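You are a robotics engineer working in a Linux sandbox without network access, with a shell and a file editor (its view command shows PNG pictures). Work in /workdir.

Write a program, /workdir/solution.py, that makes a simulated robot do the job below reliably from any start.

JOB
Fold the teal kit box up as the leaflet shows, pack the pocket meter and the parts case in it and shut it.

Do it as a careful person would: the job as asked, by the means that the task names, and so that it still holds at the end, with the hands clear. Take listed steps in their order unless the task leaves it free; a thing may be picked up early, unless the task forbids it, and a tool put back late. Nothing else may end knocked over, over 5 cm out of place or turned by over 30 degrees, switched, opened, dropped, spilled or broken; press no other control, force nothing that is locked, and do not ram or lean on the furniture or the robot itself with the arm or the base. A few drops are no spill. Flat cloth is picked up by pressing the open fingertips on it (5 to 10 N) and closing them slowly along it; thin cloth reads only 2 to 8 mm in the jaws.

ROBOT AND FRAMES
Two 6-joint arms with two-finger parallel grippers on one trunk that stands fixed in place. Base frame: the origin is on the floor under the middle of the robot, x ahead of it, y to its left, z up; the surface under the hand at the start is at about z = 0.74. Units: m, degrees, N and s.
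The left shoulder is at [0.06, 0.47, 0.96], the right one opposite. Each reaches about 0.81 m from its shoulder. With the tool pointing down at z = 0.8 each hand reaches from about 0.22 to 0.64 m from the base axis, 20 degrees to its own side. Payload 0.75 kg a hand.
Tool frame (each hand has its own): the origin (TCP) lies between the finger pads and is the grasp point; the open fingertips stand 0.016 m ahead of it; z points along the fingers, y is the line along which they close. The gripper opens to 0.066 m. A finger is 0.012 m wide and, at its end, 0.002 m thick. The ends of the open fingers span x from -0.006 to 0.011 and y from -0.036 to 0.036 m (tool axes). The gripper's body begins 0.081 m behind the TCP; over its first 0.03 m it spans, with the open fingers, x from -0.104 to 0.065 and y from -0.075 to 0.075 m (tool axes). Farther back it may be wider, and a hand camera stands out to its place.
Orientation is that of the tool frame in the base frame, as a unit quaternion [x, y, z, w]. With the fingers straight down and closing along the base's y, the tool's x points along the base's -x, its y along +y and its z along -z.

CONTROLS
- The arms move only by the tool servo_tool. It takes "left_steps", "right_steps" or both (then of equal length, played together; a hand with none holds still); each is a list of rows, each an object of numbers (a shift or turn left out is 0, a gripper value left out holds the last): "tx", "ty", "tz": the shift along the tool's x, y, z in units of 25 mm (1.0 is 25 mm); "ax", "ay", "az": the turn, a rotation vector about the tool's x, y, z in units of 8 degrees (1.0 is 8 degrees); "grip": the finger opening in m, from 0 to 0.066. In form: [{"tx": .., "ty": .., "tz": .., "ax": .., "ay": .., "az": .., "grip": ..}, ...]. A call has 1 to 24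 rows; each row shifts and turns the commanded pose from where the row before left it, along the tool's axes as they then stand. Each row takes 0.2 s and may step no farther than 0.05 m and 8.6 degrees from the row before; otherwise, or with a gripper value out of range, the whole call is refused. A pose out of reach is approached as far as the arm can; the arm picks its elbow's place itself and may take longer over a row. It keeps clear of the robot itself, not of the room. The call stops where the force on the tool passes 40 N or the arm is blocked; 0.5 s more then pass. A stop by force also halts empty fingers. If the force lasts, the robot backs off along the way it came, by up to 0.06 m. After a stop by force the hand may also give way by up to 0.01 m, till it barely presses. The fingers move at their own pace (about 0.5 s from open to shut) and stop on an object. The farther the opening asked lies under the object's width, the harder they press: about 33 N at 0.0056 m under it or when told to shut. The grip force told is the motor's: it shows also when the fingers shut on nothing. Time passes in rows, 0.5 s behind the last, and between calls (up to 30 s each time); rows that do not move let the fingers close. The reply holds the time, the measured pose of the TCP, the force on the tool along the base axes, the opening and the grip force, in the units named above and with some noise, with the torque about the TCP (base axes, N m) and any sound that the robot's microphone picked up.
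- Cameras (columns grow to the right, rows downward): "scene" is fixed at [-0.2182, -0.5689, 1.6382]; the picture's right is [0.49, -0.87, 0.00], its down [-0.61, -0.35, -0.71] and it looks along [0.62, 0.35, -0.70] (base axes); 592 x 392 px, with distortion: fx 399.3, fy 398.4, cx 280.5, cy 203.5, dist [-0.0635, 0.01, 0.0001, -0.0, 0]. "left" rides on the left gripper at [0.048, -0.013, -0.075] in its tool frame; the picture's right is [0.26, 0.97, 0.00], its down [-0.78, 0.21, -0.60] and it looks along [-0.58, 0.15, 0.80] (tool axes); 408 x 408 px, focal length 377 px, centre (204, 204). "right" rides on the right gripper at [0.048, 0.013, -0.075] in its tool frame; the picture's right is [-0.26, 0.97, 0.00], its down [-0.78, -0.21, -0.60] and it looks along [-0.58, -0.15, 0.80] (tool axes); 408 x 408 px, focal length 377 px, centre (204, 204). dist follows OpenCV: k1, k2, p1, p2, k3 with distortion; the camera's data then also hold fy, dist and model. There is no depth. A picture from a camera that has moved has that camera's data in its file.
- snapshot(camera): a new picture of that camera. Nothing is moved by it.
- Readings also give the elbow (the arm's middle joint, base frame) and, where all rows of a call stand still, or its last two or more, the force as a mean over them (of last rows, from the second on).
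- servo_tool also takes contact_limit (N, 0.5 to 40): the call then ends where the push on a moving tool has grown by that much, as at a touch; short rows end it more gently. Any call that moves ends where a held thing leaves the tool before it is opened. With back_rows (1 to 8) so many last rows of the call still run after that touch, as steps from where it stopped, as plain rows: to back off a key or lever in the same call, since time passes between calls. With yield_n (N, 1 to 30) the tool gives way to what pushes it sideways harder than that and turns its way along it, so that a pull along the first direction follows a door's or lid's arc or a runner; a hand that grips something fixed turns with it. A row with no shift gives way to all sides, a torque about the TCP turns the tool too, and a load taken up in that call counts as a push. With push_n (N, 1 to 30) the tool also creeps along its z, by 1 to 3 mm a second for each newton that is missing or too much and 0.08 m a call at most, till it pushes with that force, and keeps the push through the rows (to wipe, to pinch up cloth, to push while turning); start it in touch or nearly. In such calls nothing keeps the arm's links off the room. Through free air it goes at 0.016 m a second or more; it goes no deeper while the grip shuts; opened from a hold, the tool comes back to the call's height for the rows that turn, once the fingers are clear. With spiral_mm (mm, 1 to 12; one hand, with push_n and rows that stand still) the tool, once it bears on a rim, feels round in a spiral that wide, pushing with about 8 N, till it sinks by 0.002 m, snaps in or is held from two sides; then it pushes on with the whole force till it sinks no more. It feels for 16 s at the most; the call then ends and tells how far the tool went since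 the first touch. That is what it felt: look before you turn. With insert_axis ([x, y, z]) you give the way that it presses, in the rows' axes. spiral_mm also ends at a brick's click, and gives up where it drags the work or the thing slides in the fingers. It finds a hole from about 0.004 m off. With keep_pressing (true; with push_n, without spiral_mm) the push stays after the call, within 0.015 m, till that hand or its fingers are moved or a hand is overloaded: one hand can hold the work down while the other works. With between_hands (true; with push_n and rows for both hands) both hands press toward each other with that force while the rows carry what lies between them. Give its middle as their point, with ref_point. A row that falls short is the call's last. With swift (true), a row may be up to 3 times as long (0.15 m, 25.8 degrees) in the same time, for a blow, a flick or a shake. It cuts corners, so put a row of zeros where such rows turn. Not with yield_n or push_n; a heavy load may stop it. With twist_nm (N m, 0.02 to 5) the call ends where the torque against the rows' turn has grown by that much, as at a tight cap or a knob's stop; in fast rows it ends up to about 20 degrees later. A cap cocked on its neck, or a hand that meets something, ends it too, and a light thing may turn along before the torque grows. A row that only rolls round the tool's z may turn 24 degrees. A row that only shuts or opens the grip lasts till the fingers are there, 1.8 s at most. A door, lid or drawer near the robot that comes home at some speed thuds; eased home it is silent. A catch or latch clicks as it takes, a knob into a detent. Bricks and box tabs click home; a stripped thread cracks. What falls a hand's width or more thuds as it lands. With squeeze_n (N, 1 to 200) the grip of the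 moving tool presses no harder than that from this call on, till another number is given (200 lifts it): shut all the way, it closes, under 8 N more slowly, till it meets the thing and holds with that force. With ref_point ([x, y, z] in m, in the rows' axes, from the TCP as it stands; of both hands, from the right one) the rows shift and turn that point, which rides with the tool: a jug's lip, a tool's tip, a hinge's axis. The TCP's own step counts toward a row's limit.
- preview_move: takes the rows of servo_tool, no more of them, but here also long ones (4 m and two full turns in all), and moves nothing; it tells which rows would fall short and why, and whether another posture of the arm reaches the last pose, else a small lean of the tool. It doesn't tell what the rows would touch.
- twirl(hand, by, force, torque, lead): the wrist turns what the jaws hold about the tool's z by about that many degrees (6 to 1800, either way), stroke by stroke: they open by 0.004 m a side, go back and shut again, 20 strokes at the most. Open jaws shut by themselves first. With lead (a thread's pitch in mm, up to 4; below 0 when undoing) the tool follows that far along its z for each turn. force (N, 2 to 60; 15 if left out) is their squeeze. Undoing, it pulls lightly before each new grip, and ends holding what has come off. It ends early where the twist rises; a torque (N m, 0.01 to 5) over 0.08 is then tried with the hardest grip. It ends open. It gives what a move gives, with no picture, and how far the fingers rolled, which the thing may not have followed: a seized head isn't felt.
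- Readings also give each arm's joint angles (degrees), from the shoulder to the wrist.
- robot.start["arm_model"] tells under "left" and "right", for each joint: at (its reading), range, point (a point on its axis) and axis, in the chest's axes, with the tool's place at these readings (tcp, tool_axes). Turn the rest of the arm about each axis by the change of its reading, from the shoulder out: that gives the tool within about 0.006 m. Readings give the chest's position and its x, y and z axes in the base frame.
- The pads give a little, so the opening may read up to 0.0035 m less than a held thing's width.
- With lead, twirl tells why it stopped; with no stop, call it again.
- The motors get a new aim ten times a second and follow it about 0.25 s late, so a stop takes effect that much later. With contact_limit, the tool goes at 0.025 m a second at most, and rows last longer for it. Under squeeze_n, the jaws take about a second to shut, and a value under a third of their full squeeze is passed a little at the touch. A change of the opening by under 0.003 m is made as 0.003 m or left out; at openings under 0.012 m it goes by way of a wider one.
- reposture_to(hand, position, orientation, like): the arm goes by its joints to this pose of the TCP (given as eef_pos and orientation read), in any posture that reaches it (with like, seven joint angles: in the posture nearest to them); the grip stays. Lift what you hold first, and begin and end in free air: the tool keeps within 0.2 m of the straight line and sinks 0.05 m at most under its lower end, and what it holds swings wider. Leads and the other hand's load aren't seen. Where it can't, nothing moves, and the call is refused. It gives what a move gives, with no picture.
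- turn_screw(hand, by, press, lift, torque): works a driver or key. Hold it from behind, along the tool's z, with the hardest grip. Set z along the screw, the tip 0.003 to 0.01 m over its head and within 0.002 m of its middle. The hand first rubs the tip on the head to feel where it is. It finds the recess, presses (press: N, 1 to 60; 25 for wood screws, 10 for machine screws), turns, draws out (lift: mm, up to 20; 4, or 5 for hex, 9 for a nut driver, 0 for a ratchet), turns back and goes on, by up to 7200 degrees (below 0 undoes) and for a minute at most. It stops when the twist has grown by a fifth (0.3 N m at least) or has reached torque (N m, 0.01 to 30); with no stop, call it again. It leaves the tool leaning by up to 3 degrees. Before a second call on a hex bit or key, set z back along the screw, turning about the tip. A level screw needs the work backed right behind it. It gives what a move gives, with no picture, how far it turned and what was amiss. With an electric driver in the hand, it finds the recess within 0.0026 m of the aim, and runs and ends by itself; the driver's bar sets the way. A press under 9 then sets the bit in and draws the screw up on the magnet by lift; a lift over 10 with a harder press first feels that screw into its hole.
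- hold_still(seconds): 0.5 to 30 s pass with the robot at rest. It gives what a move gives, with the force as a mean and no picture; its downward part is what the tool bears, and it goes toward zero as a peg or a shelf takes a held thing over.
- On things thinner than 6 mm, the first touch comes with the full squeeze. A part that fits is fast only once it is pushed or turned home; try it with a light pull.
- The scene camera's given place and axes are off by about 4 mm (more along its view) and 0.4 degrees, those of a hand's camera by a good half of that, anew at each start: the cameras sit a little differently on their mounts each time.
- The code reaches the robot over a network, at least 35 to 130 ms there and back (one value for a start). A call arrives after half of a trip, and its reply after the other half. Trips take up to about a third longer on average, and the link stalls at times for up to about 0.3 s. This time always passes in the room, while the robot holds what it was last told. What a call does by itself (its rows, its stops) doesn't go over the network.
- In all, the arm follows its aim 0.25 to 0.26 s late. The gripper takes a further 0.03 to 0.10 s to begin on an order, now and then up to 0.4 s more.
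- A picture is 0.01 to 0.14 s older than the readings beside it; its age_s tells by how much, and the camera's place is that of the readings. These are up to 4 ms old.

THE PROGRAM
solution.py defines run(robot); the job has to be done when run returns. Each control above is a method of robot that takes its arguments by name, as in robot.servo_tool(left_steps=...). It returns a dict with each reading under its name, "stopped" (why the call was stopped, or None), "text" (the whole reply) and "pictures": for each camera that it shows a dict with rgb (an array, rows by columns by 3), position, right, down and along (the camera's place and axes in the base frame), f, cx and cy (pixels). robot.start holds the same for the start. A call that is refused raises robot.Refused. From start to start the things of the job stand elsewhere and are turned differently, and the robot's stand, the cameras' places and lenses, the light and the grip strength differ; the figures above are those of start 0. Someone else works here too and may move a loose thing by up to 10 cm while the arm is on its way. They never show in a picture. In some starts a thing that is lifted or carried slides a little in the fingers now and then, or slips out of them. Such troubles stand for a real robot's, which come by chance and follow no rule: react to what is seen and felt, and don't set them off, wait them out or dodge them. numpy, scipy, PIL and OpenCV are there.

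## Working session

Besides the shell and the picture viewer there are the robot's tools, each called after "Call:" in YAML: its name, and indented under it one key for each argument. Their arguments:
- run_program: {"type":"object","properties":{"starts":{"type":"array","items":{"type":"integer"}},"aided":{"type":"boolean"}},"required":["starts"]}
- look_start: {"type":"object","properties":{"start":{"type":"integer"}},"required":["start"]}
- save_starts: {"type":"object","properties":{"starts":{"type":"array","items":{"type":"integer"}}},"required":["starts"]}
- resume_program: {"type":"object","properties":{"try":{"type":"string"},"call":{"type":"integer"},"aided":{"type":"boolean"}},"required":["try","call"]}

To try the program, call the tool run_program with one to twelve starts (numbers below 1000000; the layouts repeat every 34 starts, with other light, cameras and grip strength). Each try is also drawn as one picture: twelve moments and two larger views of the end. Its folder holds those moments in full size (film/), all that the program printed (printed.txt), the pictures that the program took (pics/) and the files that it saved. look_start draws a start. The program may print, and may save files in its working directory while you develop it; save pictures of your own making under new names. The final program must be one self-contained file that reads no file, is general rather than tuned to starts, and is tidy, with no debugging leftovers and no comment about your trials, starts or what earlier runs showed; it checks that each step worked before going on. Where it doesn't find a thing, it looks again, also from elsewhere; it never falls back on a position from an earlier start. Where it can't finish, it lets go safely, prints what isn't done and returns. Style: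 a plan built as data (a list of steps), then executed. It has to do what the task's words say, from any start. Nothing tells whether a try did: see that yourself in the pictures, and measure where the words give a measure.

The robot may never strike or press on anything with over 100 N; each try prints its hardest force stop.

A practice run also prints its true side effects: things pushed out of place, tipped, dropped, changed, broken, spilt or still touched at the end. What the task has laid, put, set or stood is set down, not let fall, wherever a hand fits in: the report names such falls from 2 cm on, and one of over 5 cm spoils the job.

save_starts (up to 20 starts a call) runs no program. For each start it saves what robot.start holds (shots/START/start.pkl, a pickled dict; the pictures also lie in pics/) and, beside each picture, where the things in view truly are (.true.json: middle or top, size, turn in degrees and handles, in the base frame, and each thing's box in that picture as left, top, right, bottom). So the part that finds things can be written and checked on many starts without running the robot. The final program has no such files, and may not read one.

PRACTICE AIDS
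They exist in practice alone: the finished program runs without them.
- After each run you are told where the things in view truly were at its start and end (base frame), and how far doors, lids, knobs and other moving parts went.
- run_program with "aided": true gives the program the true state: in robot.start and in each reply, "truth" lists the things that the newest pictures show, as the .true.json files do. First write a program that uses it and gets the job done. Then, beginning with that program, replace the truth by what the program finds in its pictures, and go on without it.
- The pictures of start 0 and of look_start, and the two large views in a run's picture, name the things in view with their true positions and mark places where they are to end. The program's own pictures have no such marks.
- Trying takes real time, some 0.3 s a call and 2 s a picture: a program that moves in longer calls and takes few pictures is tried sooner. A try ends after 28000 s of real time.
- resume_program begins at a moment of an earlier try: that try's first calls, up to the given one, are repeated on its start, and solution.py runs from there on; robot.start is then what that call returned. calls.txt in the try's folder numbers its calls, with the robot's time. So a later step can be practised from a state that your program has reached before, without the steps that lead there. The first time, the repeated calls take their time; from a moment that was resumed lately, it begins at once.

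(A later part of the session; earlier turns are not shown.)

```bash
cd /workdir; ls src dev; wc -l src/*; cat src/h_fold.py
```

```text
dev:
an1.py
an10.py
an11.py
an12.py
an13.py
an14.py
an15.py
an2.py
an3.py
an4.py
an5.py
an6.py
an7.py
an8.py
an9.py
base0.py
calm.py
cmpwhite.py
debug.py
ed.py
exp.py
fake.py
fing.py
fit0.py
fit1.pkl
fit1.py
hook.py
inhand.py
inhand2.py
kp.py
kp2.py
kp3.py
lib.py
maps.py
mkgrasp.py
motion.py
ortho.py
patch.py
patch2.py
patch3.py
patch4.py
patch5.py
pnp.pkl
pnp.py
prim.py
prim_old.py
rebuild.py
resume.pkl
resume11.pkl
resume13.pkl
resume22.pkl
resume36.pkl
resume49.pkl
resume5.pkl
shots.py
t1.py
t2.py
t3.py
t4.py
t5.py
t6.py
t7.py
t8.py
t_all.py
t_mask.py
t_reg.py
t_reg2.py
t_reg3.py
t_scene.py
t_track.py
top.py
top2.py
wls.py

src:
a_base.py
b_card.py
c_arm.py
d_eyes.py
e_find.py
f_bot.py
g_look.py
h_fold.py
i_pack.py
j_plan.py
   94 src/a_base.py
  172 src/b_card.py
   81 src/c_arm.py
  157 src/d_eyes.py
  203 src/e_find.py
  312 src/f_bot.py
  153 src/g_look.py
  375 src/h_fold.py
  114 src/i_pack.py
  160 src/j_plan.py
 1821 total
# ---------------------------------------------------------------- handling the card

Hold = namedtuple('Hold', 'hand spot heading tilt grip force')      # a hand that pins the card down
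Grasp = namedtuple('Grasp', 'panel point along run_up', defaults=(0.06,))       # on the flat blank
OUTER, INNER = 1, -1
WALL, WALL_TOP = 49.2, 6.7                                          # heights of the panels
FLAP_GRASP = Grasp('flap', (0, -313.7), (0, 1))
BASE_HOLD = Hold('right', (0, -33, 3), -92, -40, 0, 17)             # with its slimmer side toward the left hand


class Section:
    """An upright plane across a crease of the base: millimetres outward from it and up from the table."""

    def __init__(self, card, crease, outward):
        self.origin, self.outward = card.at(*crease), card.axes @ (*outward, 0)

    def vector(self, v):
        return self.outward * v[0] + UP * v[1]

    def at(self, point):
        return self.origin + self.vector(point) / 1000

    def way(self, point, lean, opening, force=(0, 0), finger=OUTER):
        """A tool that leans to point inward, with its outer or its inner fingertip on a point."""
        across, half = self.vector(polar(-lean)), finger * opening / 2000
        return Way(self.at(point) - across * half, aim(self.vector(polar(-lean - 90)), across), opening / 1000,
                   self.vector(force), np.array([0, half, 0]))


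def chain(*links):
    """The end of links (length, angle) that start at a crease."""
    return (0, HALF_CARD) + sum(length * polar(angle) for length, angle in links)


def pinned(bot, hold):
    """Whether the card is held as asked; any other hold is given up."""
    for hand, arm in bot.arms.items():
        if arm.hold and (arm.hold != hold or np.linalg.norm(arm.tip - bot.card.at(*hold.spot)) > 0.02):
            bot.release(hand)
    return hold is None or bot.arms[hold.hand].hold == hold


def pin(bot, hold):
    """Have one hand pin the card down."""
    bot.home(OTHER[hold.hand])
    way = Way(bot.card.at(*hold.spot), tool(bot.card.yaw + hold.heading, hold.tilt), hold.grip)
    bot.press_on(hold.hand, bot.choose(hold.hand, either_way_round([way]), first=0.003)[0], hold.force)
    bot.arms[hold.hand].hold, bot.arms[hold.hand].pressing = hold, hold.force


def sweep(card, pose, step):
    """The card on its straight way to another x, y and yaw."""
    change = np.subtract(pose, card.state[:3])
    count = int((np.hypot(*change[:2]) + abs(change[2]) * 0.004) / step) + 2
    return [card.placed(card.state[:3] + change * t) for t in np.linspace(0, 1, count)]


def drag(bot, pose):
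    """Slide the blank over the mat under the fingertips of both hands."""
    cards, paths, force = sweep(bot.card, pose, 0.006), {}, 6
    front = (110, 165, 60) if bot.card[ear_name(FAR, FRONT)] < 45 else (110, 165) if bot.card['front wall'] < 20 else (35,)
    back = (-200, -260, -165) if bot.card['back wall'] + bot.card['lid'] < 12 else (-35,)
    pinned(bot, None)
    bot.home('right')
    for hand, spots in (('left', front), ('right', back)):
        options = [[Way(card.at(x, y, 3), tool(card.yaw - heading * SIDE[hand], tilt), OPEN) for card in cards]
                   for y in spots for x in (0, 42, -42) if x == 0 or abs(y) > 150 or bot.card[side_name(np.sign(x))] < 20
                   for heading, tilt in ((60, 15), (90, 15), (40, 25), (75, 30))]
        ways = bot.choose(hand, options, thin=len(cards) // 3, first=0.0003)
        bot.press_on(hand, ways[0], force)
        onward = unit(ways[-1].tip - ways[0].tip + 1e-9)
        ways.append(shifted(ways[-1], onward * 0.005))          # the fingers slip a little
        paths[hand] = [shifted(on_corner(way), UP * -0.001, force=(0.4 * onward - UP) * force) for way in ways]
    bot.play({hand: ways[1:] for hand, ways in paths.items()})
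    bot.card = cards[-1]
    for hand in HANDS:
        bot.rise(hand, 0.08)


def prise(bot, hand, section, length, push, angle):
    """Catch a flat panel's cut edge with one fingertip and lever it up, so that it no longer lies flat."""
    def way(point, force=(0, 0)):
        return section.way(point, 9, 50, force)

    lever = [way(chain((length, a), (HALF_CARD, a - 90)) - (0, 3), polar(a + 90) * min(1, a / 14) * 130 / length - polar(a) * push)
             for a in np.linspace(0, angle, 15)]
    bot.approach(hand, [way((length + 7, 5))] + lever, UP * 0.035)
    bot.run(hand, [way((length + 7, z), (0, -2)) for z in (2, 0, -2, -3)], 0.6)
    floor = (bot.arms[hand].tip - way((length + 7, 0)).tip)[2] * 1000
    bot.run(hand, [way((length + out, floor - 0.5), (-force, -1.5))
                   for out, force in ((7, 0), (5, 0.5), (3, 1), (1, 2), (-1, 3), (-2, 4), (-2, 5))], 0.6)
    caught = bot.arms[hand].tip - way((length, 0)).tip
    bot.run(hand, [shifted(w, caught) for w in lever], 0.6)
    top = length * polar(angle)
    bot.run(hand, through([way(top + (6, 0)), way((length + 10, top[1]))], 0.03), 0.6)


def prise_side(bot, side):
    prise(bot, 'left', Section(bot.card, (side * 86.5, 10), (side, 0)), 48.9, 6.5, 40)


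def prise_front(bot):
    prise(bot, 'left', Section(bot.card, (0, 86.5), (0, 1)), 102.6, 4.5, 45)


def prise_lid(bot):
    prise(bot, 'right', Section(bot.card, (0, -86.5), (0, -1)), 252.6, 2.5, 45)


def overbend(card, name, usual, wanted=88):
    """How far to bend a crease so that it springs back to a wanted angle: farther if it has fallen short before."""
    return usual + (np.clip(wanted - card[name], 0, 10) if card[name] > 65 else 0)


def raise_side(bot, side):
    """Sweep a side wall well past upright with one finger and keep it there until the crease has set."""
    name, section = side_name(side), Section(bot.card, (side * 86.5, 50), (side, 0))
    start, top = max(15, bot.card[name] - 5), overbend(bot.card, name, 140 - 2 * side, 83.5)

    def way(angle, share=1.0, out=0):
        edge = chain((48.9, angle), (HALF_CARD, angle - 90))
        point = edge + 12 * polar(-97) if angle < 83 else edge - 11 * polar(angle)
        force = np.interp(angle, [10, 30, 125, 150], [2, 3, 3, 10]) * polar(90 + max(angle, 80 + angle / 9))
        return section.way((point[0] + out, max(point[1], 3)), 7, np.interp(angle, [50, 120, 150], [50, 22, 4]), force * share)

    forth = [way(angle) for angle in np.linspace(start, top, int((top - start) / 6) + 2)]
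    bot.approach('left', [way(start - 12, 0, 8)] + forth, UP * 0.05)
    bot.run('left', forth, 0.45)
    bot.wait(30)
    bot.run('left', [way(*key) for key in zip(np.linspace(top - 12, 74, 7), (0.6, 0.3, 0, 0, 0, 0, 0))], 0.45)
    bot.card = bot.card.bent({name: 87})
    bot.rise('left', 0.05)


def pinching(card, grasp, force=0.0):
    """The way of shut fingers that have a panel between them and push it the way that it folds."""
    panel = [NAMES.index(grasp.panel)]
    normal = card.turns[panel[0], :, 2]
    return Way(card.points(panel, [grasp.point])[0], aim(card.vectors(panel, [grasp.along])[0], -normal), 0.0, normal * force)


def folding(card, grasp, stations, force=0.0):
    """Ways that carry a pinched panel through stations (angles of creases), and the card at their end."""
    ways = []
    for angles in stations:
        end = card.bent(angles)
        distance = np.linalg.norm(pinching(end, grasp).tip - pinching(card, grasp).tip)
        count = int(max(abs(end.state - card.state).max() / 7, distance / 0.018)) + 1
        ways += [pinching(Card(state), grasp, force) for state in np.linspace(card.state, end.state, count + 1)[1:]]
        card = end
    return ways, card


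def bend(bot, hand, grasp, stations, dwell, back, force=0.0, entry=None):
    """Pinch a panel, fold it through stations, wait for the crease to set, ease back and let go."""
    start = pinching(bot.card, grasp)
    forth, card = folding(bot.card, grasp, stations, force)
    ease, card = folding(card, grasp, [back])
    if entry:
        bot.approach(hand, entry + forth, UP * 0.04)
        bot.run(hand, through(entry, 0.008))
    else:
        bot.approach(hand, [start._replace(grip=0.05)] + forth, start.axes[:, 2] * -grasp.run_up)
    bot.run(hand, [start] * 4)
    if not 0.0005 < bot.arms[hand].width < 0.006:
        raise Trouble(f'the fingers have missed the {grasp.panel}')
    bot.run(hand, forth)
    bot.wait(dwell)
    away = [shifted(ease[-1], ease[-1].axes[:, 2] * -d / 1000, grip=0.03) for d in (0, 0, 0, 10, 25, 40, 55)]
    bot.card = card
    bot.run(hand, ease + away)


def fold_ear(bot, hand, side, end):
    name, wall, seen = ear_name(side, end), side_name(side), bot.card[side_name(side)]
    grasp = Grasp(name, (side * 110, end * 121.3), (-side, 0))
    bot.card = bot.card.bent({wall: max(seen, 89 + side), name: max(bot.card[name], -12)})      # the pinch draws both in
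    bend(bot, hand, grasp, [{name: overbend(bot.card, name, 152)}], 10, {name: 95}, 1.5)
    bot.card = bot.card.bent({wall: seen})


def sagging(card):
    """Whether the lid is too low for the gripper to get at its wings and its flap."""
    return card['flap'] < 40 and edge_height(card, 'lid', -299) < 65


def fold_wing(bot, side):
    """Fold a wing as far as the fingers allow, so that it springs back no farther than clears the side wall."""
    name = wing_name(side)
    grasp = Grasp(name, (side * 112, -261.7), polar(90 + side * 20), 0.045)
    if sagging(bot.card):
        return raise_lid(bot)
    bend(bot, 'right', grasp, [{name: 161}], 15, {name: 98})


def fold_flap(bot):
    if sagging(bot.card):
        return raise_lid(bot)
    stations = [{'back wall': 5, 'lid': 0, 'flap': 106}, {'flap': overbend(bot.card, 'flap', 138)}]
    bend(bot, 'right', FLAP_GRASP, stations, 10, {'back wall': 30, 'flap': 85})
    bot.card = bot.card.bent({'back wall': 8, 'lid': 12, 'flap': 82})


def edge_height(card, name, y):
    return (card.points([NAMES.index(name)], [(0, y)])[0, 2] - TABLE) * 1000 - HALF_CARD


def raise_lid(bot):
    """Break in the lid's creases, so that it stands off the table; a low lid is scooped up with one finger."""
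    entry = None
    if edge_height(bot.card, 'flap', -339) < 60:
        section = Section(bot.card, (0, -86.5), (0, -1))
        entry = [section.way(chain((reach, angle)) + (0, 0.5), lean, 40) for reach, angle, lean in (
            (264, 1.2, 45), (240, 1.4, 45), (240, 3, 48), (238, 7, 52), (235, 12, 57), (231, 17, 62), (227, 22, 65))]
        bot.card = bot.card.bent({'back wall': 22, 'lid': 0, 'flap': 0})
    bend(bot, 'right', FLAP_GRASP, [{'back wall': 91, 'lid': 0, 'flap': 0}], 10, {'back wall': 53}, entry=entry)
    bot.card = bot.card.bent({'back wall': 28, 'lid': 15})


def front_roll(card):
    return min(card['wall top'] + card['inner wall'], 2 * card['front wall'])


def rolling_ways(section, card):
    """The inner finger lifts the front by its inner wall and rolls that over, while the outer one backs the wall."""
    def way(point, lean, opening, force=(0, 0)):
        return section.way(point, lean, opening, force, INNER)

    def behind(wall, roll):
        reach = np.interp(roll, [20, 90, 95, 140], [32, 28, 28, 40]) + (90 - wall) / 20
        return chain((WALL, wall), (WALL_TOP, wall + roll / 2), (reach, wall + roll), (2.5, wall + roll - 90))

    ways, rolled = [], min(90, card['wall top'] + card['inner wall'])
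    if card['front wall'] < 25:
        z = np.clip(edge_height(card, 'inner wall', 189) - 7, 4, 8)
        ways += [way(point, 45, 0) for point in ((118.5, z + 0.5), (111.5, z), (104.5, z), (97.5, z), (93.5, z + 2.5))]
    for wall in np.arange(10 if ways else min(70, card['front wall'] // 5 * 5 - 15), 91, 5):
        point = behind(wall, max(wall / 4.5, rolled))
        ways.append(way(point, 45, np.clip((point[1] - 20 + rolled / 3) * 0.9, 0, 49), polar(wall + 90) * 2))
    for roll in np.arange(25, 141, 5):
        point, force = behind(90, roll), polar(180 + roll)
        across = (HALF_CARD, np.interp(roll, [95, 140], [22, 24])) - point
        if roll > 90:
            ways.append(way(point, np.degrees(np.arctan2(-across[1], across[0])), np.linalg.norm(across) - 2, force * 4 - (4, 0)))
        elif roll > rolled:
            ways.append(way(point, 45, 49, force * 4.5))
    return ways + [astride(section, span, z, span, 1.5, 2)
                   for span, z in ((41, 22), (41, 17), (39, 13), (36, 10), (33, 8), (30, 6), (27, 4), (25, 2.5))]


def astride(section, span, z, opening, down=0.0, inward=0.0):
    """The way of upright fingers on both sides of the front, the outer one at its wall if they are span apart."""
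    return section.way((HALF_CARD - span / 2, z), 0, 0, (-inward, -down))._replace(grip=opening / 1000)


def roll_front(bot):
    """Stand the front wall up, roll the inner wall down over the ears and close the two walls together."""
    section = Section(bot.card, (0, 86.5), (0, 1))
    ways = rolling_ways(section, bot.card)
    bot.approach('left', ways, UP * 0.04 + section.outward * 0.01)
    bot.clicks = bot.presses = 0
    bot.run('left', ways[1:], 0.4)
    bot.card = bot.card.bent({'front wall': 90, 'wall top': 80, 'inner wall': 98})
    seat_front(bot, section, 25)


def seat_front(bot, section, span):
    """From astride the front, pinch it together at its foot and stroke the tabs down into their slots."""
    for _ in range(3):
        bot.run('left', [astride(section, span, 2, span, 2)] * 2
                + [astride(section, max(10, width + 3), 3, max(0, width), 1) for width in np.arange(span - 4, -16, -4)], 0.4)
        span = bot.arms['left'].width * 1000 + 8
        if span < 20.5:
            try:
                bot.run('left', [astride(section, 10, 3, 0, 1)] * 4, squeeze_n=3)
                bot.run('left', [astride(section, 10, z, 20) for z in (3, 3, 3, 6, 9, 12)])
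                bot.run('left', [astride(section, 10, 12 - 1.5 * k, 0, 2 * k) for k in [0] * 8 + [1, 2, 3, 4, 4]], squeeze_n=5)
            finally:
                bot.run('left', [bot.arms['left'].way._replace(grip=0.02)] * 3, squeeze_n=200)
        if bot.clicks >= 2:
            break
    opening = 30 if span < 20.5 else 66
    bot.run('left', [astride(section, opening - 16, 6, opening)] * 4)
    bot.rise('left', 0.08)


def lock_front(bot):
    """Press on the wall top, so that the tabs click into their slots; after a press in vain they are seated anew."""
    def way(z, force=0):
        return Way(bot.card.at(0, 81, z), aim(-UP, bot.card.x), 0.05, -UP * force)

    if front_roll(bot.card) < 150:
        pin(bot, BASE_HOLD)
        return roll_front(bot)
    bot.home('right')
    if bot.presses:
        section = Section(bot.card, (0, 86.5), (0, 1))
        bot.approach('left', [astride(section, 19, 8, 44)], UP * 0.07)
        seat_front(bot, section, 20)
    bot.approach('left', [way(57)], UP * 0.03)
    bot.run('left', [way(53 - force / 6, force) for force in (4, 4, 8, 8, 12, 12, 16, 16, 20, 20)])
    bot.card = bot.card.bent({'front wall': 90, 'wall top': 90, 'inner wall': 90})
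    bot.presses += 1
    bot.rise('left')


def on_lid(card, wall, lid, reach, force, off=2):
    """The way of shut fingers that push on the lid so far from its crease, or on the back wall if that is negative."""
    section = Section(card, (0, -86.5), (0, -1))
    slope = wall + lid * (reach > 0)
    point = chain((WALL, wall), (reach, slope), (off + 5 * abs(polar(slope - 45)[0]), slope - 90))
    return Way(section.at(point), tool(card.yaw - 95, -45), 0.0, section.vector(polar(slope + 90)) * force)


def at_front(card, y, z, tilt, force):
    """The way of open fingers that come over the front and push toward the back."""
    return Way(card.at(0, y, z), tool(card.yaw + 90, -tilt), OPEN, card.y * -force)


def strokes(way, card, *keys):
    return [way(card, *key) for start, end in zip(keys, keys[1:]) for key in np.linspace(start, end, 7)[1:]]


def lifting_keys(card):
    """Keys for on_lid, from where the lid stands until its flap is over the front."""
    lid, slope = min(card['lid'], 50), card['back wall'] + card['lid']
    if lid < 24:
        keys = [(36, 22, 152, 1), (58, 33, 150, 1), (80, 25, 130, 1.5), (90, 30, 118, 2), (90, 50, 110, 2)]
    else:                   # a lid that has been bent would bend on too early, and its wings would run into the back ears
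        keys = [(35, lid, 110, 1), (50, lid, 30, 2), (62, lid, -4, 3), (90, lid, -8, 6), (90, lid + 4, 8, 6),
                (90, 56, 30, 5), (90, 62, 60, 3)]
    slopes, reaches = np.array([(key[0] + key[1], key[2]) for key in keys]).T
    return [(card['back wall'], card['lid'], np.interp(slope, slopes, reaches), 0),
            *(key for key, later in zip(keys, slopes > slope + 8) if later), (90, 67, 104, 2.5)]


TUCKED = (90, 82, 104, 3)


def tuck_lid(bot):
    """Lift the lid from behind while the left fingers stop the box; these then guide the flap in behind the front."""
    card, keys = bot.card, lifting_keys(bot.card)
    stop, pushed = (93, 38, 45, 0), (73, 61, 30, 3)
    push = strokes(at_front, card, stop, (104, 61, 30, 0), (88, 61, 30, 1), pushed)
    lift, under = strokes(on_lid, card, *keys), on_lid(card, *keys[0], 35)
    under = shifted(under, UP * max(0, TABLE + 0.015 - under.tip[2]))          # the fingers would jam on the mat
    outside = shifted(under, card.y * -0.04)
    bot.home('right')
    bot.approach('left', [at_front(card, *stop)] + push, card.y * 0.03 + UP * 0.03, 0.01)
    bot.arms['left'].hold, bot.arms['left'].pressing = 'stop', 0
    bot.approach('right', [outside] + lift, card.y * -0.02 + UP * 0.1, 0.01)
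    bot.run('right', through([outside, under, on_lid(card, *keys[0], 12)], 0.012) + lift, 0.3)
    bot.card, bot.arms['left'].hold = card.bent({'back wall': 50, 'lid': 44}), None
    bot.run('left', push)
    bot.play({'left': strokes(at_front, card, pushed, (74, 60, 30, 3), (80, 60, 35, 2)),
              'right': strokes(on_lid, card, keys[-1], (90, 76, 104, 3), TUCKED)})
    bot.move('left', at_front(card, 125, 100, 35, 0), 0.008)
    if bot.arms['right'].tip[2] > on_lid(card, *TUCKED).tip[2] + 0.004:
        raise Trouble('the flap has not gone in behind the front')


def shut_lid(bot):
    """Tuck the lid in unless it is so already, and keep it pressed home until its creases have set."""
    bot.look(View('left', (0, 45, 30), -70, 25, 0.28))
    card = bot.card
    if card['back wall'] + card['lid'] < 160:
        tuck_lid(bot)
    else:
        bot.home('left')
        bot.approach('right', [on_lid(card, *TUCKED, 6)], UP * 0.05, 0.01)
    bot.run('right', strokes(on_lid, card, TUCKED, (90, 89.5, 114, 4)))
    bot.wait(30)
    bot.card = card.bent({'back wall': 90, 'lid': 90, 'flap': 90, wing_name(FAR): 90, wing_name(NEAR): 90})
    bot.rise('right', 0.1)
```

```bash
cd /workdir; cat src/f_bot.py src/j_plan.py
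```

```text
# ---------------------------------------------------------------- moving
# The joints are soft: each command leads its joint by the sag, the friction and the wanted force.

SAG = np.array([0, -1.5, -0.95, -9.6, -4.3, -46])           # degrees per kg m
STIFFNESS = np.array([2.0, 4.3, 4.3, 0.4, 0.65, 0.15])      # N m per degree
FRICTION = np.array([0.18, 0.53, 0.55, 0.17, 0.31, 0.24])   # degrees
FRICTION_PER_LOAD = np.array([0, 0.5, 0, 0.3, 0, 0])
JOINT_STEP = np.array([3, 3, 4, 6, 5, 7])                   # degrees per row in free air
JOINT_LOW = np.array([-100, -70, 32, -160, 18, -168])
JOINT_HIGH = np.array([100, 68, 168, 160, 120, 168])
OPEN = 0.066
NO_FORCE = np.zeros(3)

# One row of a path: the fingers' ends, the tool's axes, the opening, a force and where in the tool it acts.
Way = namedtuple('Way', 'tip axes grip force at', defaults=(NO_FORCE, np.zeros(3)))


def between(start, end, step=0.02):
    """Ways along a straight line, the start left out."""
    swivel = turn_of(start.axes.T @ end.axes)
    count = int(max(1, np.ceil(np.linalg.norm(end.tip - start.tip) / step - 1e-6), np.ceil(np.linalg.norm(swivel) / 5 - 1e-6)))
    return [end._replace(tip=start.tip + (end.tip - start.tip) * t, axes=start.axes @ turn(swivel * t))
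            for t in np.arange(1, count + 1) / count]


def through(ways, step=0.02):
    return [ways[0]] + [way for start, end in zip(ways, ways[1:]) for way in between(start, end, step)]


def shifted(way, shift, **changes):
    return way._replace(tip=way.tip + shift, **changes)


def either_way_round(ways):
    """The same path with the fingers as given and swapped."""
    return [ways, [way._replace(axes=way.axes * (-1, -1, 1), at=way.at * (-1, -1, 1)) for way in ways]]


def on_corner(way):
    """The way that has the lowest corner of the fingers' ends where their middle was."""
    return shifted(way, way.axes[:, 0] * 0.005 * np.clip(way.axes[2, 0] * 8, -1, 1))


def gap_to_leaflet(balls):
    """Distance from the space behind the blank where the leaflet leans."""
    x, y, z, radius = balls.T
    return (np.maximum(0.535 + 0.33 * (z - TABLE) - x, abs(y) - 0.25) - radius).min()


def strain(qs):
    """A cost for postures that are stretched or have a straight or much rolled wrist."""
    return max(0, 55 - qs[:, 2].min()) / 2e3 + max(0, 35 - qs[:, 4].min()) / 2e3 + abs(qs[:, 5]).max() / 4e4


class Arm:
    """One arm's readings, calibration and last commands."""

    def __init__(self, hand, reply):
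        self.hand, self.error = hand, np.zeros(len(ERROR_SIGMA))
        self.q, self.width = read_joints(reply, hand), reply[hand + '_gripper_width']
        self.goal, self.grip = self.q, OPEN
        self.commanded = self.resting       # the pose that the next row starts from
        self.sure = False                   # whether that is known, or only estimated
        self.relaxed = None                 # command without the lead for friction
        self.bias = np.zeros((2, 6))        # further lead that was learnt for rising and falling joints
        self.hold, self.pressing = None, 0  # how it holds the card, and how hard it bears down
        self.load = None                    # spheres in the tool frame that cover what is carried

    @property
    def tip(self):
        return true_tool(self.hand, self.q, self.error)[0]

    @property
    def way(self):
        return Way(*true_tool(self.hand, self.goal, self.error), self.grip)

    @property
    def resting(self):
        """The command under which the arm would stay where it is, bearing only its own weight."""
        return forward(self.hand, self.q + SAG * gravity(self.hand, self.q))[:2]

    def hull(self, q=None, width=None):
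        q = self.q if q is None else q
        balls = hull(self.hand, q + self.error[:6], self.width if width is None else width)
        if self.load is None:
            return balls
        tip, axes = true_tool(self.hand, q, self.error)
        return np.r_[balls, np.c_[tip + self.load[:, :3] @ axes.T, self.load[:, 3]]]

    def joints(self, way):
        q = inverse(self.hand, way.tip - way.axes @ TIP - self.error[6:9], way.axes)
        if q is None:
            raise Trouble(f'a place is out of the {self.hand} arm\'s reach')
        return q - self.error[:6]

    def commands(self, qs, ways):
        """Poses to command so that the joints pass through qs with the ways' forces; and who moved last."""
        poses, reached, heading, travel = [], self.q, np.zeros(6), np.zeros(6)
        for q, way in zip(qs, ways):
            change = q - reached
            now = np.sign(change) * (abs(change) > 0.04) * (self.hold is None)
            travel = np.where(now * heading < 0, 0, travel) + abs(change * now)
            heading, reached = now, np.where(now != 0, q, reached)
            tcp, axes, joint_axes, points = forward(self.hand, q)
            sag = SAG * gravity(self.hand, q)
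            load = sag + np.cross(joint_axes, tcp + axes @ (TIP + way.at) - points) @ way.force / STIFFNESS
            friction = heading * (FRICTION + FRICTION_PER_LOAD * np.maximum(abs(load), abs(sag)))
            bias = np.select([heading > 0, heading < 0], self.bias, self.bias.mean(0))
            poses.append(forward(self.hand, q + load + friction + bias)[:2])
        self.relaxed = forward(self.hand, q + load + self.bias.mean(0))[:2]
        return poses, heading * (travel > 0.5)


class Mover:
    """Both arms, with what they must keep clear of."""

    def __init__(self, robot):
        self.robot = robot
        self.arms = {hand: Arm(hand, robot.start) for hand in HANDS}
        self.card = Card(np.r_[0.42, 0.02, 0, np.zeros(len(NAMES))])
        self.clicks = self.presses = 0      # heard and made since the front was rolled

    def read(self, reply):
        for hand, arm in self.arms.items():
            arm.q, arm.width = read_joints(reply, hand), reply[hand + '_gripper_width']
        self.clicks += sum(line.count('click') for line in reply['text'].split('\n') if line.startswith('heard'))

    def wait(self, seconds):
        self.read(self.robot.hold_still(seconds=seconds))

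    def resync(self, hand):
        """Give an arm whose command is only estimated one that is known, where it stands."""
        arm = self.arms[hand]
        if not arm.sure:
            tcp, axes = arm.resting
            self.read(self.robot.reposture_to(hand=hand, position=tcp.tolist(),
                                              orientation=Rotation.from_matrix(axes).as_quat().tolist()))
            arm.commanded, arm.sure, arm.goal, arm.relaxed = (tcp, axes), True, arm.q, None

    def send(self, poses, grips, options):
        """Play commanded poses as rows, in as few calls as can be."""
        done, total = 0, len(next(iter(poses.values())))
        while done < total:
            rows, sources = {hand: [] for hand in poses}, []
            while done < total:
                moves = {hand: (poses[hand][done][0] - self.arms[hand].commanded[0],
                                turn_of(self.arms[hand].commanded[1].T @ poses[hand][done][1])) for hand in poses}
                parts = int(np.ceil(max(max(np.linalg.norm(shift) / 0.048, np.linalg.norm(swivel) / 8.4, 1e-3)
                                        for shift, swivel in moves.values())))
                if sources and len(sources) + parts > 24:
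                    break
                for hand, (shift, swivel) in moves.items():
                    for part in range(parts):
                        axes = self.arms[hand].commanded[1] @ turn(swivel * part / parts)
                        values = np.r_[shift @ axes / 0.025, swivel / 8] / parts
                        rows[hand].append(dict(zip(('tx', 'ty', 'tz', 'ax', 'ay', 'az'), values.tolist()),
                                               grip=float(np.clip(grips[hand][done], 0, OPEN))))
                    self.arms[hand].commanded = poses[hand][done]
                sources += [done] * parts
                done += 1
            reply = self.robot.servo_tool(**{hand + '_steps': steps for hand, steps in rows.items()}, **options)
            self.read(reply)
            for hand, arm in self.arms.items():
                if reply['stopped'] or f'{hand} hand out of reach' in reply['text']:
                    arm.commanded, arm.sure = arm.resting, False
            if reply['stopped']:
                row = re.search(r'row (\d+)', reply['text'])
                if 'left the tool' not in reply['stopped'] or not row:
                    raise Trouble('the move was stopped: ' + reply['stopped'])
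                done = min(sources[int(row.group(1)) - 1] + 1, total - 1)

    def play(self, paths, joints=None, learn=False, **options):
        """Move one or both hands along equally long paths."""
        joints = joints or {hand: [self.arms[hand].joints(way) for way in ways] for hand, ways in paths.items()}
        count = len(next(iter(paths.values())))
        poses, headings, grips = {}, {}, {}
        for hand, arm in self.arms.items():
            if hand in paths:
                poses[hand], headings[hand] = arm.commands(joints[hand], paths[hand])
                grips[hand] = [way.grip for way in paths[hand]]
                arm.goal, arm.grip = joints[hand][-1], grips[hand][-1]
            elif arm.relaxed is not None and not options:
                poses[hand], grips[hand], arm.relaxed = [arm.relaxed] * count, [arm.grip] * count, None
        self.send(poses, grips, options)
        for hand, heading in headings.items():
            arm = self.arms[hand]
            if learn and arm.sure:
                arm.bias += 0.6 * np.clip(arm.goal - arm.q, -1, 1) * np.array([heading > 0, heading < 0])

    def run(self, hand, ways, share=0.0, **options):
        """Move one hand along ways; the hand that holds the card leans against a share of their force."""
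        ways = either_way_round(ways)[int(ways[0].axes[:, 1] @ self.arms[hand].way.axes[:, 1] < 0)]
        paths, holder = {hand: ways}, self.arms[OTHER[hand]]
        if share and holder.hold:
            paths[holder.hand] = [holder.way._replace(force=-share * way.force * (1, 1, 0) - UP * holder.pressing) for way in ways]
        self.play(paths, **options)

    def move(self, hand, way, step=0.02, **options):
        self.run(hand, between(self.arms[hand].way, way, step), **options)

    def clearance(self, hand, qs, widths, card=False):
        """Least distance from the other arm, the stand, the leaflet, the joints' limits and, if asked, the card."""
        arm, other = self.arms[hand], self.arms[OTHER[hand]].hull()
        points = self.card.points(EDGE_PANEL[::3], EDGE_POINT[::3])
        raised = np.c_[points, np.full(len(points), 0.012)]
        least = np.inf
        for q, width in zip(qs, np.broadcast_to(widths, len(qs))):
            balls = arm.hull(q, width)
            least = min(least, gap(balls, other) - 0.008, gap_to_stand(balls) - 0.004, (gap_to_leaflet(balls) + 0.02) / 2,
                        np.minimum(q - JOINT_LOW, JOINT_HIGH - q).min() / 1000)
            if card:
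                least = min(least, gap(balls, raised), (balls[:, 2] - balls[:, 3]).min() - TABLE - 0.025)
        return least

    def choose(self, hand, options, card=False, cost=strain, thin=2, jump=100, first=0.0):
        """The path with the most room; of roomy ones the cheapest, with a bonus for coming first."""
        scored = []
        for rank, ways in enumerate(options):
            try:
                qs = np.array([self.arms[hand].joints(way) for way in ways])
            except Trouble:
                continue
            if len(qs) == 1 or abs(np.diff(qs, axis=0)).max() < jump:
                checked = [*range(0, len(qs) - 1, max(1, thin)), -1]
                room = self.clearance(hand, qs[checked], [ways[k].grip for k in checked], card)
                scored.append((min(room, 0.015) - cost(qs) - first * rank, room, ways))
        if not scored or max(room for _, room, _ in scored) < -0.02:
            raise Trouble(f'the {hand} hand has no room for a move')
        return max(scored, key=lambda entry: entry[0])[2]

    def route(self, hand, goal):
        """Joint angles through free air to a way, and their clearance beyond that of the two ends."""
        arm = self.arms[hand]
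        ends = [arm.q, arm.joints(goal)]
        needed = min(0, self.clearance(hand, ends, [arm.width, goal.grip], True))
        best = -np.inf, None
        for back, aside, up in ((0, 0, 0), (0, 0, 4), (5, 0, 3), (0, 0, 10), (1, 6, 4), (6, 0, 9), (2, 12, 6), (1, 6, 16), (4, 20, 10)):
            detour = np.array([-back, aside * SIDE[hand], up]) / 100
            try:
                stops = [arm.joints(shifted(way, detour)) for way in (arm.way, goal) if up]
            except Trouble:
                continue
            stops = [ends[0], *stops, ends[1]]
            qs = [q for a, b in zip(stops, stops[1:])
                  for q in np.linspace(a, b, int(max(abs(b - a) / JOINT_STEP)) + 2)[1:]]
            room = self.clearance(hand, qs, goal.grip, True) - needed
            if room > best[0] + 0.002:
                best = room, qs
            if room > -0.001:
                break
        return best

    def fly(self, hand, goal):
        """Go through free air; the other hand makes room if it holds nothing."""
        self.release(hand)
        self.resync(hand)
        room, qs = self.route(hand, goal)
        if room < -0.004 and not self.arms[OTHER[hand]].hold and not np.array_equal(goal.tip, HOME[hand].tip):
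            self.home(OTHER[hand])
            room, qs = self.route(hand, goal)
        if room < -0.025:
            raise Trouble(f'the {hand} hand has no free way')
        self.play({hand: [goal] * len(qs)}, {hand: qs}, learn=True)
        self.resync(hand)

    def home(self, hand):
        if np.linalg.norm(self.arms[hand].tip - HOME[hand].tip) > 0.02:
            self.fly(hand, HOME[hand])

    def rise(self, hand, height=0.07):
        way = self.arms[hand].way
        self.run(hand, between(way, shifted(way, UP * 0.01), 0.005) + between(shifted(way, UP * 0.01), shifted(way, UP * height)))

    def approach(self, hand, ways, offset, first=0.0):
        """Come to the start of a path from a point beside it, with the fingers the better way round for all of it."""
        start = self.choose(hand, either_way_round(ways), first=first)[0]._replace(force=NO_FORCE)
        self.fly(hand, shifted(start, offset))
        self.move(hand, start, 0.012, learn=True)

    def press_on(self, hand, way, force):
        """Set the lowest corner of the fingers' ends on a point and bear down."""
        way = on_corner(way)
        self.fly(hand, shifted(way, UP * 0.07))
        self.move(hand, shifted(way, UP * 0.008), 0.008, learn=True)
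        self.run(hand, [shifted(way, UP * z / 1000, force=-UP * force * share)
                        for z, share in ((5, 0), (2, 0), (0, 0), (-0.7, 0.3), (-1.4, 0.6), (-2, 0.9))])
        if abs(self.arms[hand].tip[2] - way.tip[2]) > 0.008:
            raise Trouble(f'the {hand} hand has missed its place on the card')

    def release(self, hand):
        arm = self.arms[hand]
        if arm.hold:
            arm.hold = None
            self.rise(hand, 0.08)

    def withdraw(self):
        """After a stop: let go and draw both hands up."""
        for hand, arm in sorted(self.arms.items(), key=lambda pair: pair[1].hold is not None):
            arm.goal, arm.hold, arm.relaxed = arm.q, None, None
            if arm.tip[2] > TABLE + 0.16:
                continue
            try:
                way = arm.way._replace(grip=min(OPEN, arm.width + 0.015))
                back = shifted(way, -way.axes[:, 2] * 0.03)
                self.run(hand, [way] * 3 + through([way, back, shifted(back, UP * max(0.02, TABLE + 0.11 - back.tip[2]))], 0.01))
            except Trouble as trouble:
                print(f'the {hand} hand could not draw back: {trouble}')


HOME = {hand: Way(np.array([0.33, 0.33 * SIDE[hand], 0.92]), tool(-40 * SIDE[hand], 10), OPEN) for hand in HANDS}


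# ---------------------------------------------------------------- the plan
# A step: what to look at, how far its goal is missed (up to 1 is good), the action and how often to try it,
# where the blank has to lie for that and which hand holds it down.

Step = namedtuple('Step', 'text look miss act tries place hold', defaults=(4, None, None))
NEAR_PLACE, FAR_PLACE, LAST_PLACE = PLACES = [(0.396, 0.1, 0), (0.358, 0.1, 0), (0.372, 0.04, 0)]
BERTHS = {'pocket meter': 28, 'parts case': -39}                # Y in the box


def does(function, *arguments):
    return lambda bot: function(bot, *arguments)


def seeing(view, *scans):
    return does(Worker.look, view, scans)


def scan(name, low, high, step=5):
    return [{name: angle} for angle in np.arange(low, high + 1, step)]


def at_least(measure, least, slack):
    """A goal that is met at least, and will do up to slack under it."""
    return lambda bot: 1 + (least - measure(bot.card)) / slack


def bent(name, least, slack):
    return at_least(lambda card: card[name], least, slack)


def off_place(bot, pose):
    return max(abs(bot.card.state[:3] - pose) / (0.01, 0.02, 3))


SEEING_ITEM = {name: does(Worker.look_for, name) for name in ITEMS}


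def clearing_steps(poses, lane):
    return [Step(f'put the {name} out of the way', SEEING_ITEM[name],
                 does(in_the_way, name, poses, lane), does(park, name, poses, lane)) for name in ITEMS]


def placing_step(place):
    return Step('slide the blank within reach', seeing(View('left', (0, 30, 0), -90, 20, 0.36)),
                does(off_place, place), does(drag, place), 6)


def side_steps(side, place):
    name, hold = side_name(side), Hold('right', (-20 * side, -15, 3), 85 + 7 * side, 45, 0, 20)
    look = seeing(View('left', (side * 100, 70, 10), -90 - side * 100, 30 - 5 * side, 0.26, True),
                  scan(name, 0, 110), *(scan(ear_name(side, end), -40, 20) for end in (FRONT, BACK)))
    return [Step(f'prise up the {name}', look, bent(name, 9, 2), does(prise_side, side), 20, place, hold),
            Step(f'raise the {name}', look, bent(name, 83.5, 3), does(raise_side, side), 4, place, hold)]


def ear_steps(hold, view, end):
    look = seeing(view, *(scan(ear_name(side, end), -42, 120, 6) for side in (FAR, NEAR)))
    return [Step(f'fold in the {ear_name(side, end)}', look, bent(ear_name(side, end), 85, 4),
                 does(fold_ear, view.hand, side, end), 4, LAST_PLACE, hold) for side in (FAR, NEAR)]


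def front_steps():
    held = LAST_PLACE, BASE_HOLD
    look = seeing(View('left', (0, 120, 15), -30, 35, 0.28),
                  [{'front wall': wall, 'wall top': roll / 2, 'inner wall': roll / 2}
                   for wall in (0, 3, 6, 10, 15, 20, 30, 40, 50, 60, 70, 80, 90) for roll in (0, 8, 16, 30, 50, 70, 90, 120, 150, 180)])
    return [Step('prise up the front', look, at_least(lambda card: edge_height(card, 'inner wall', 189), 14, 4), prise_front, 20, *held),
            Step('roll the front over the ears', look, at_least(front_roll, 160, 5), roll_front, 4, *held),
            Step('lock the front', look, lambda bot: 0 if bot.presses and bot.clicks >= 2 else 3, lock_front, 6)]


def lid_scan(slopes):
    return [{'back wall': slope * share, 'lid': slope * (1 - share)} for slope in slopes for share in (0.1, 0.4, 0.7, 1)]


def lid_steps():
    held = LAST_PLACE, Hold('left', (0, 28, 3), -90, 12, OPEN, 12)
    edge = seeing(View('right', (0, -250, 20), 90, 35, 0.33), lid_scan((0, 2, 4, 7, 10, 15, 20, 27, 35, 42, 50, 60)))
    whole = seeing(View('right', (0, -215, 65), 90, 20, 0.3), lid_scan(range(0, 60, 5)),
                   *(scan(wing_name(side), -20, 110) for side in (FAR, NEAR)), scan('flap', -30, 110))
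    return [Step('prise up the lid', edge, at_least(lambda card: edge_height(card, 'flap', -339), 16, 4), prise_lid, 20, *held),
            Step('raise the lid', whole, at_least(lambda card: edge_height(card, 'lid', -299), 85, 20), raise_lid, 4, *held),
            *(Step(f'fold in the {wing_name(side)}', whole, bent(wing_name(side), 86.5, 5), does(fold_wing, side), 4, *held)
              for side in (FAR, NEAR)),
            Step('fold in the flap', whole, bent('flap', 77, 4), fold_flap, 4, *held)]


def packing_step(name, y):
    def look(bot):
        bot.look(View('left', (0, 0, 20), -70, 20, 0.34))
        bot.look_for(name)

    return Step(f'pack the {name}', look, does(off_berth, name, y), does(pack, name, y), 6)


def shutting_step():
    look = seeing(View('right', (0, -70, 50), 35, 30, 0.4),
                  [{'back wall': wall, 'lid': lid} for wall in (0, 10, 20, 35, 50, 60, 70, 80, 90) for lid in range(0, 91, 10)])
    shut = at_least(lambda card: min(card['back wall'] + card['lid'] - 90, card['back wall'] + 3), 86, 2)
    return Step('shut the lid', look, shut, shut_lid, 5)


PLAN = [Step('find the blank', Worker.survey, lambda bot: 3 * (not bot.calibrated), lambda bot: None, 2),
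        *(Step(f'find the {name}', SEEING_ITEM[name], lambda bot: 0, None, 2) for name in reversed(ITEMS)),
        *clearing_steps([NEAR_PLACE], False),
        placing_step(NEAR_PLACE),
        *clearing_steps(PLACES, True),
        *side_steps(NEAR, NEAR_PLACE),
        placing_step(FAR_PLACE),
        *side_steps(FAR, FAR_PLACE),
        placing_step(LAST_PLACE),
        *ear_steps(Hold('right', (0, -200, 3), 60, 15, OPEN, 10), View('left', (0, 100, 20), -90, 25, 0.3), FRONT),
        *ear_steps(Hold('left', (0, 165, 3), -60, 15, OPEN, 10), View('right', (0, -100, 20), 90, 25, 0.3), BACK),
        *front_steps(),
        *lid_steps(),
        *(packing_step(name, y) for name, y in BERTHS.items()),
        shutting_step()]


def perform(bot, step):
    """Look, and slide, pin or act, until the step's goal is seen; tell whether it was."""
    tries, leeway = 0, 2.5
    for _ in range(step.tries + 7):
        try:
            if step.look not in bot.seen:
                step.look(bot)
                bot.seen.add(step.look)
            miss = step.miss(bot)
            if miss <= 1 or tries == step.tries:
                return miss <= 2
            bot.seen.clear()
            if step.place and off_place(bot, step.place) > leeway:
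                drag(bot, step.place)
            elif not pinned(bot, step.hold):
                pin(bot, step.hold)
            else:
                tries += 1
                step.act(bot)
        except (Trouble, bot.robot.Refused) as trouble:
            print(f'{step.text}: {trouble}')
            bot.seen.clear()
            bot.withdraw()
            leeway = 1.2
    return False


def run(robot):
    bot = Worker(robot)
    for index, step in enumerate(PLAN):
        if not perform(bot, step):
            print('Not done:', '; '.join(step.text for step in PLAN[index:]))
            break
    else:
        print('The box is folded, packed and shut.')
    for hand in HANDS:
        try:
            bot.release(hand)
            bot.home(hand)
        except (Trouble, robot.Refused) as trouble:
            print(f'the {hand} hand stays where it is: {trouble}')
```

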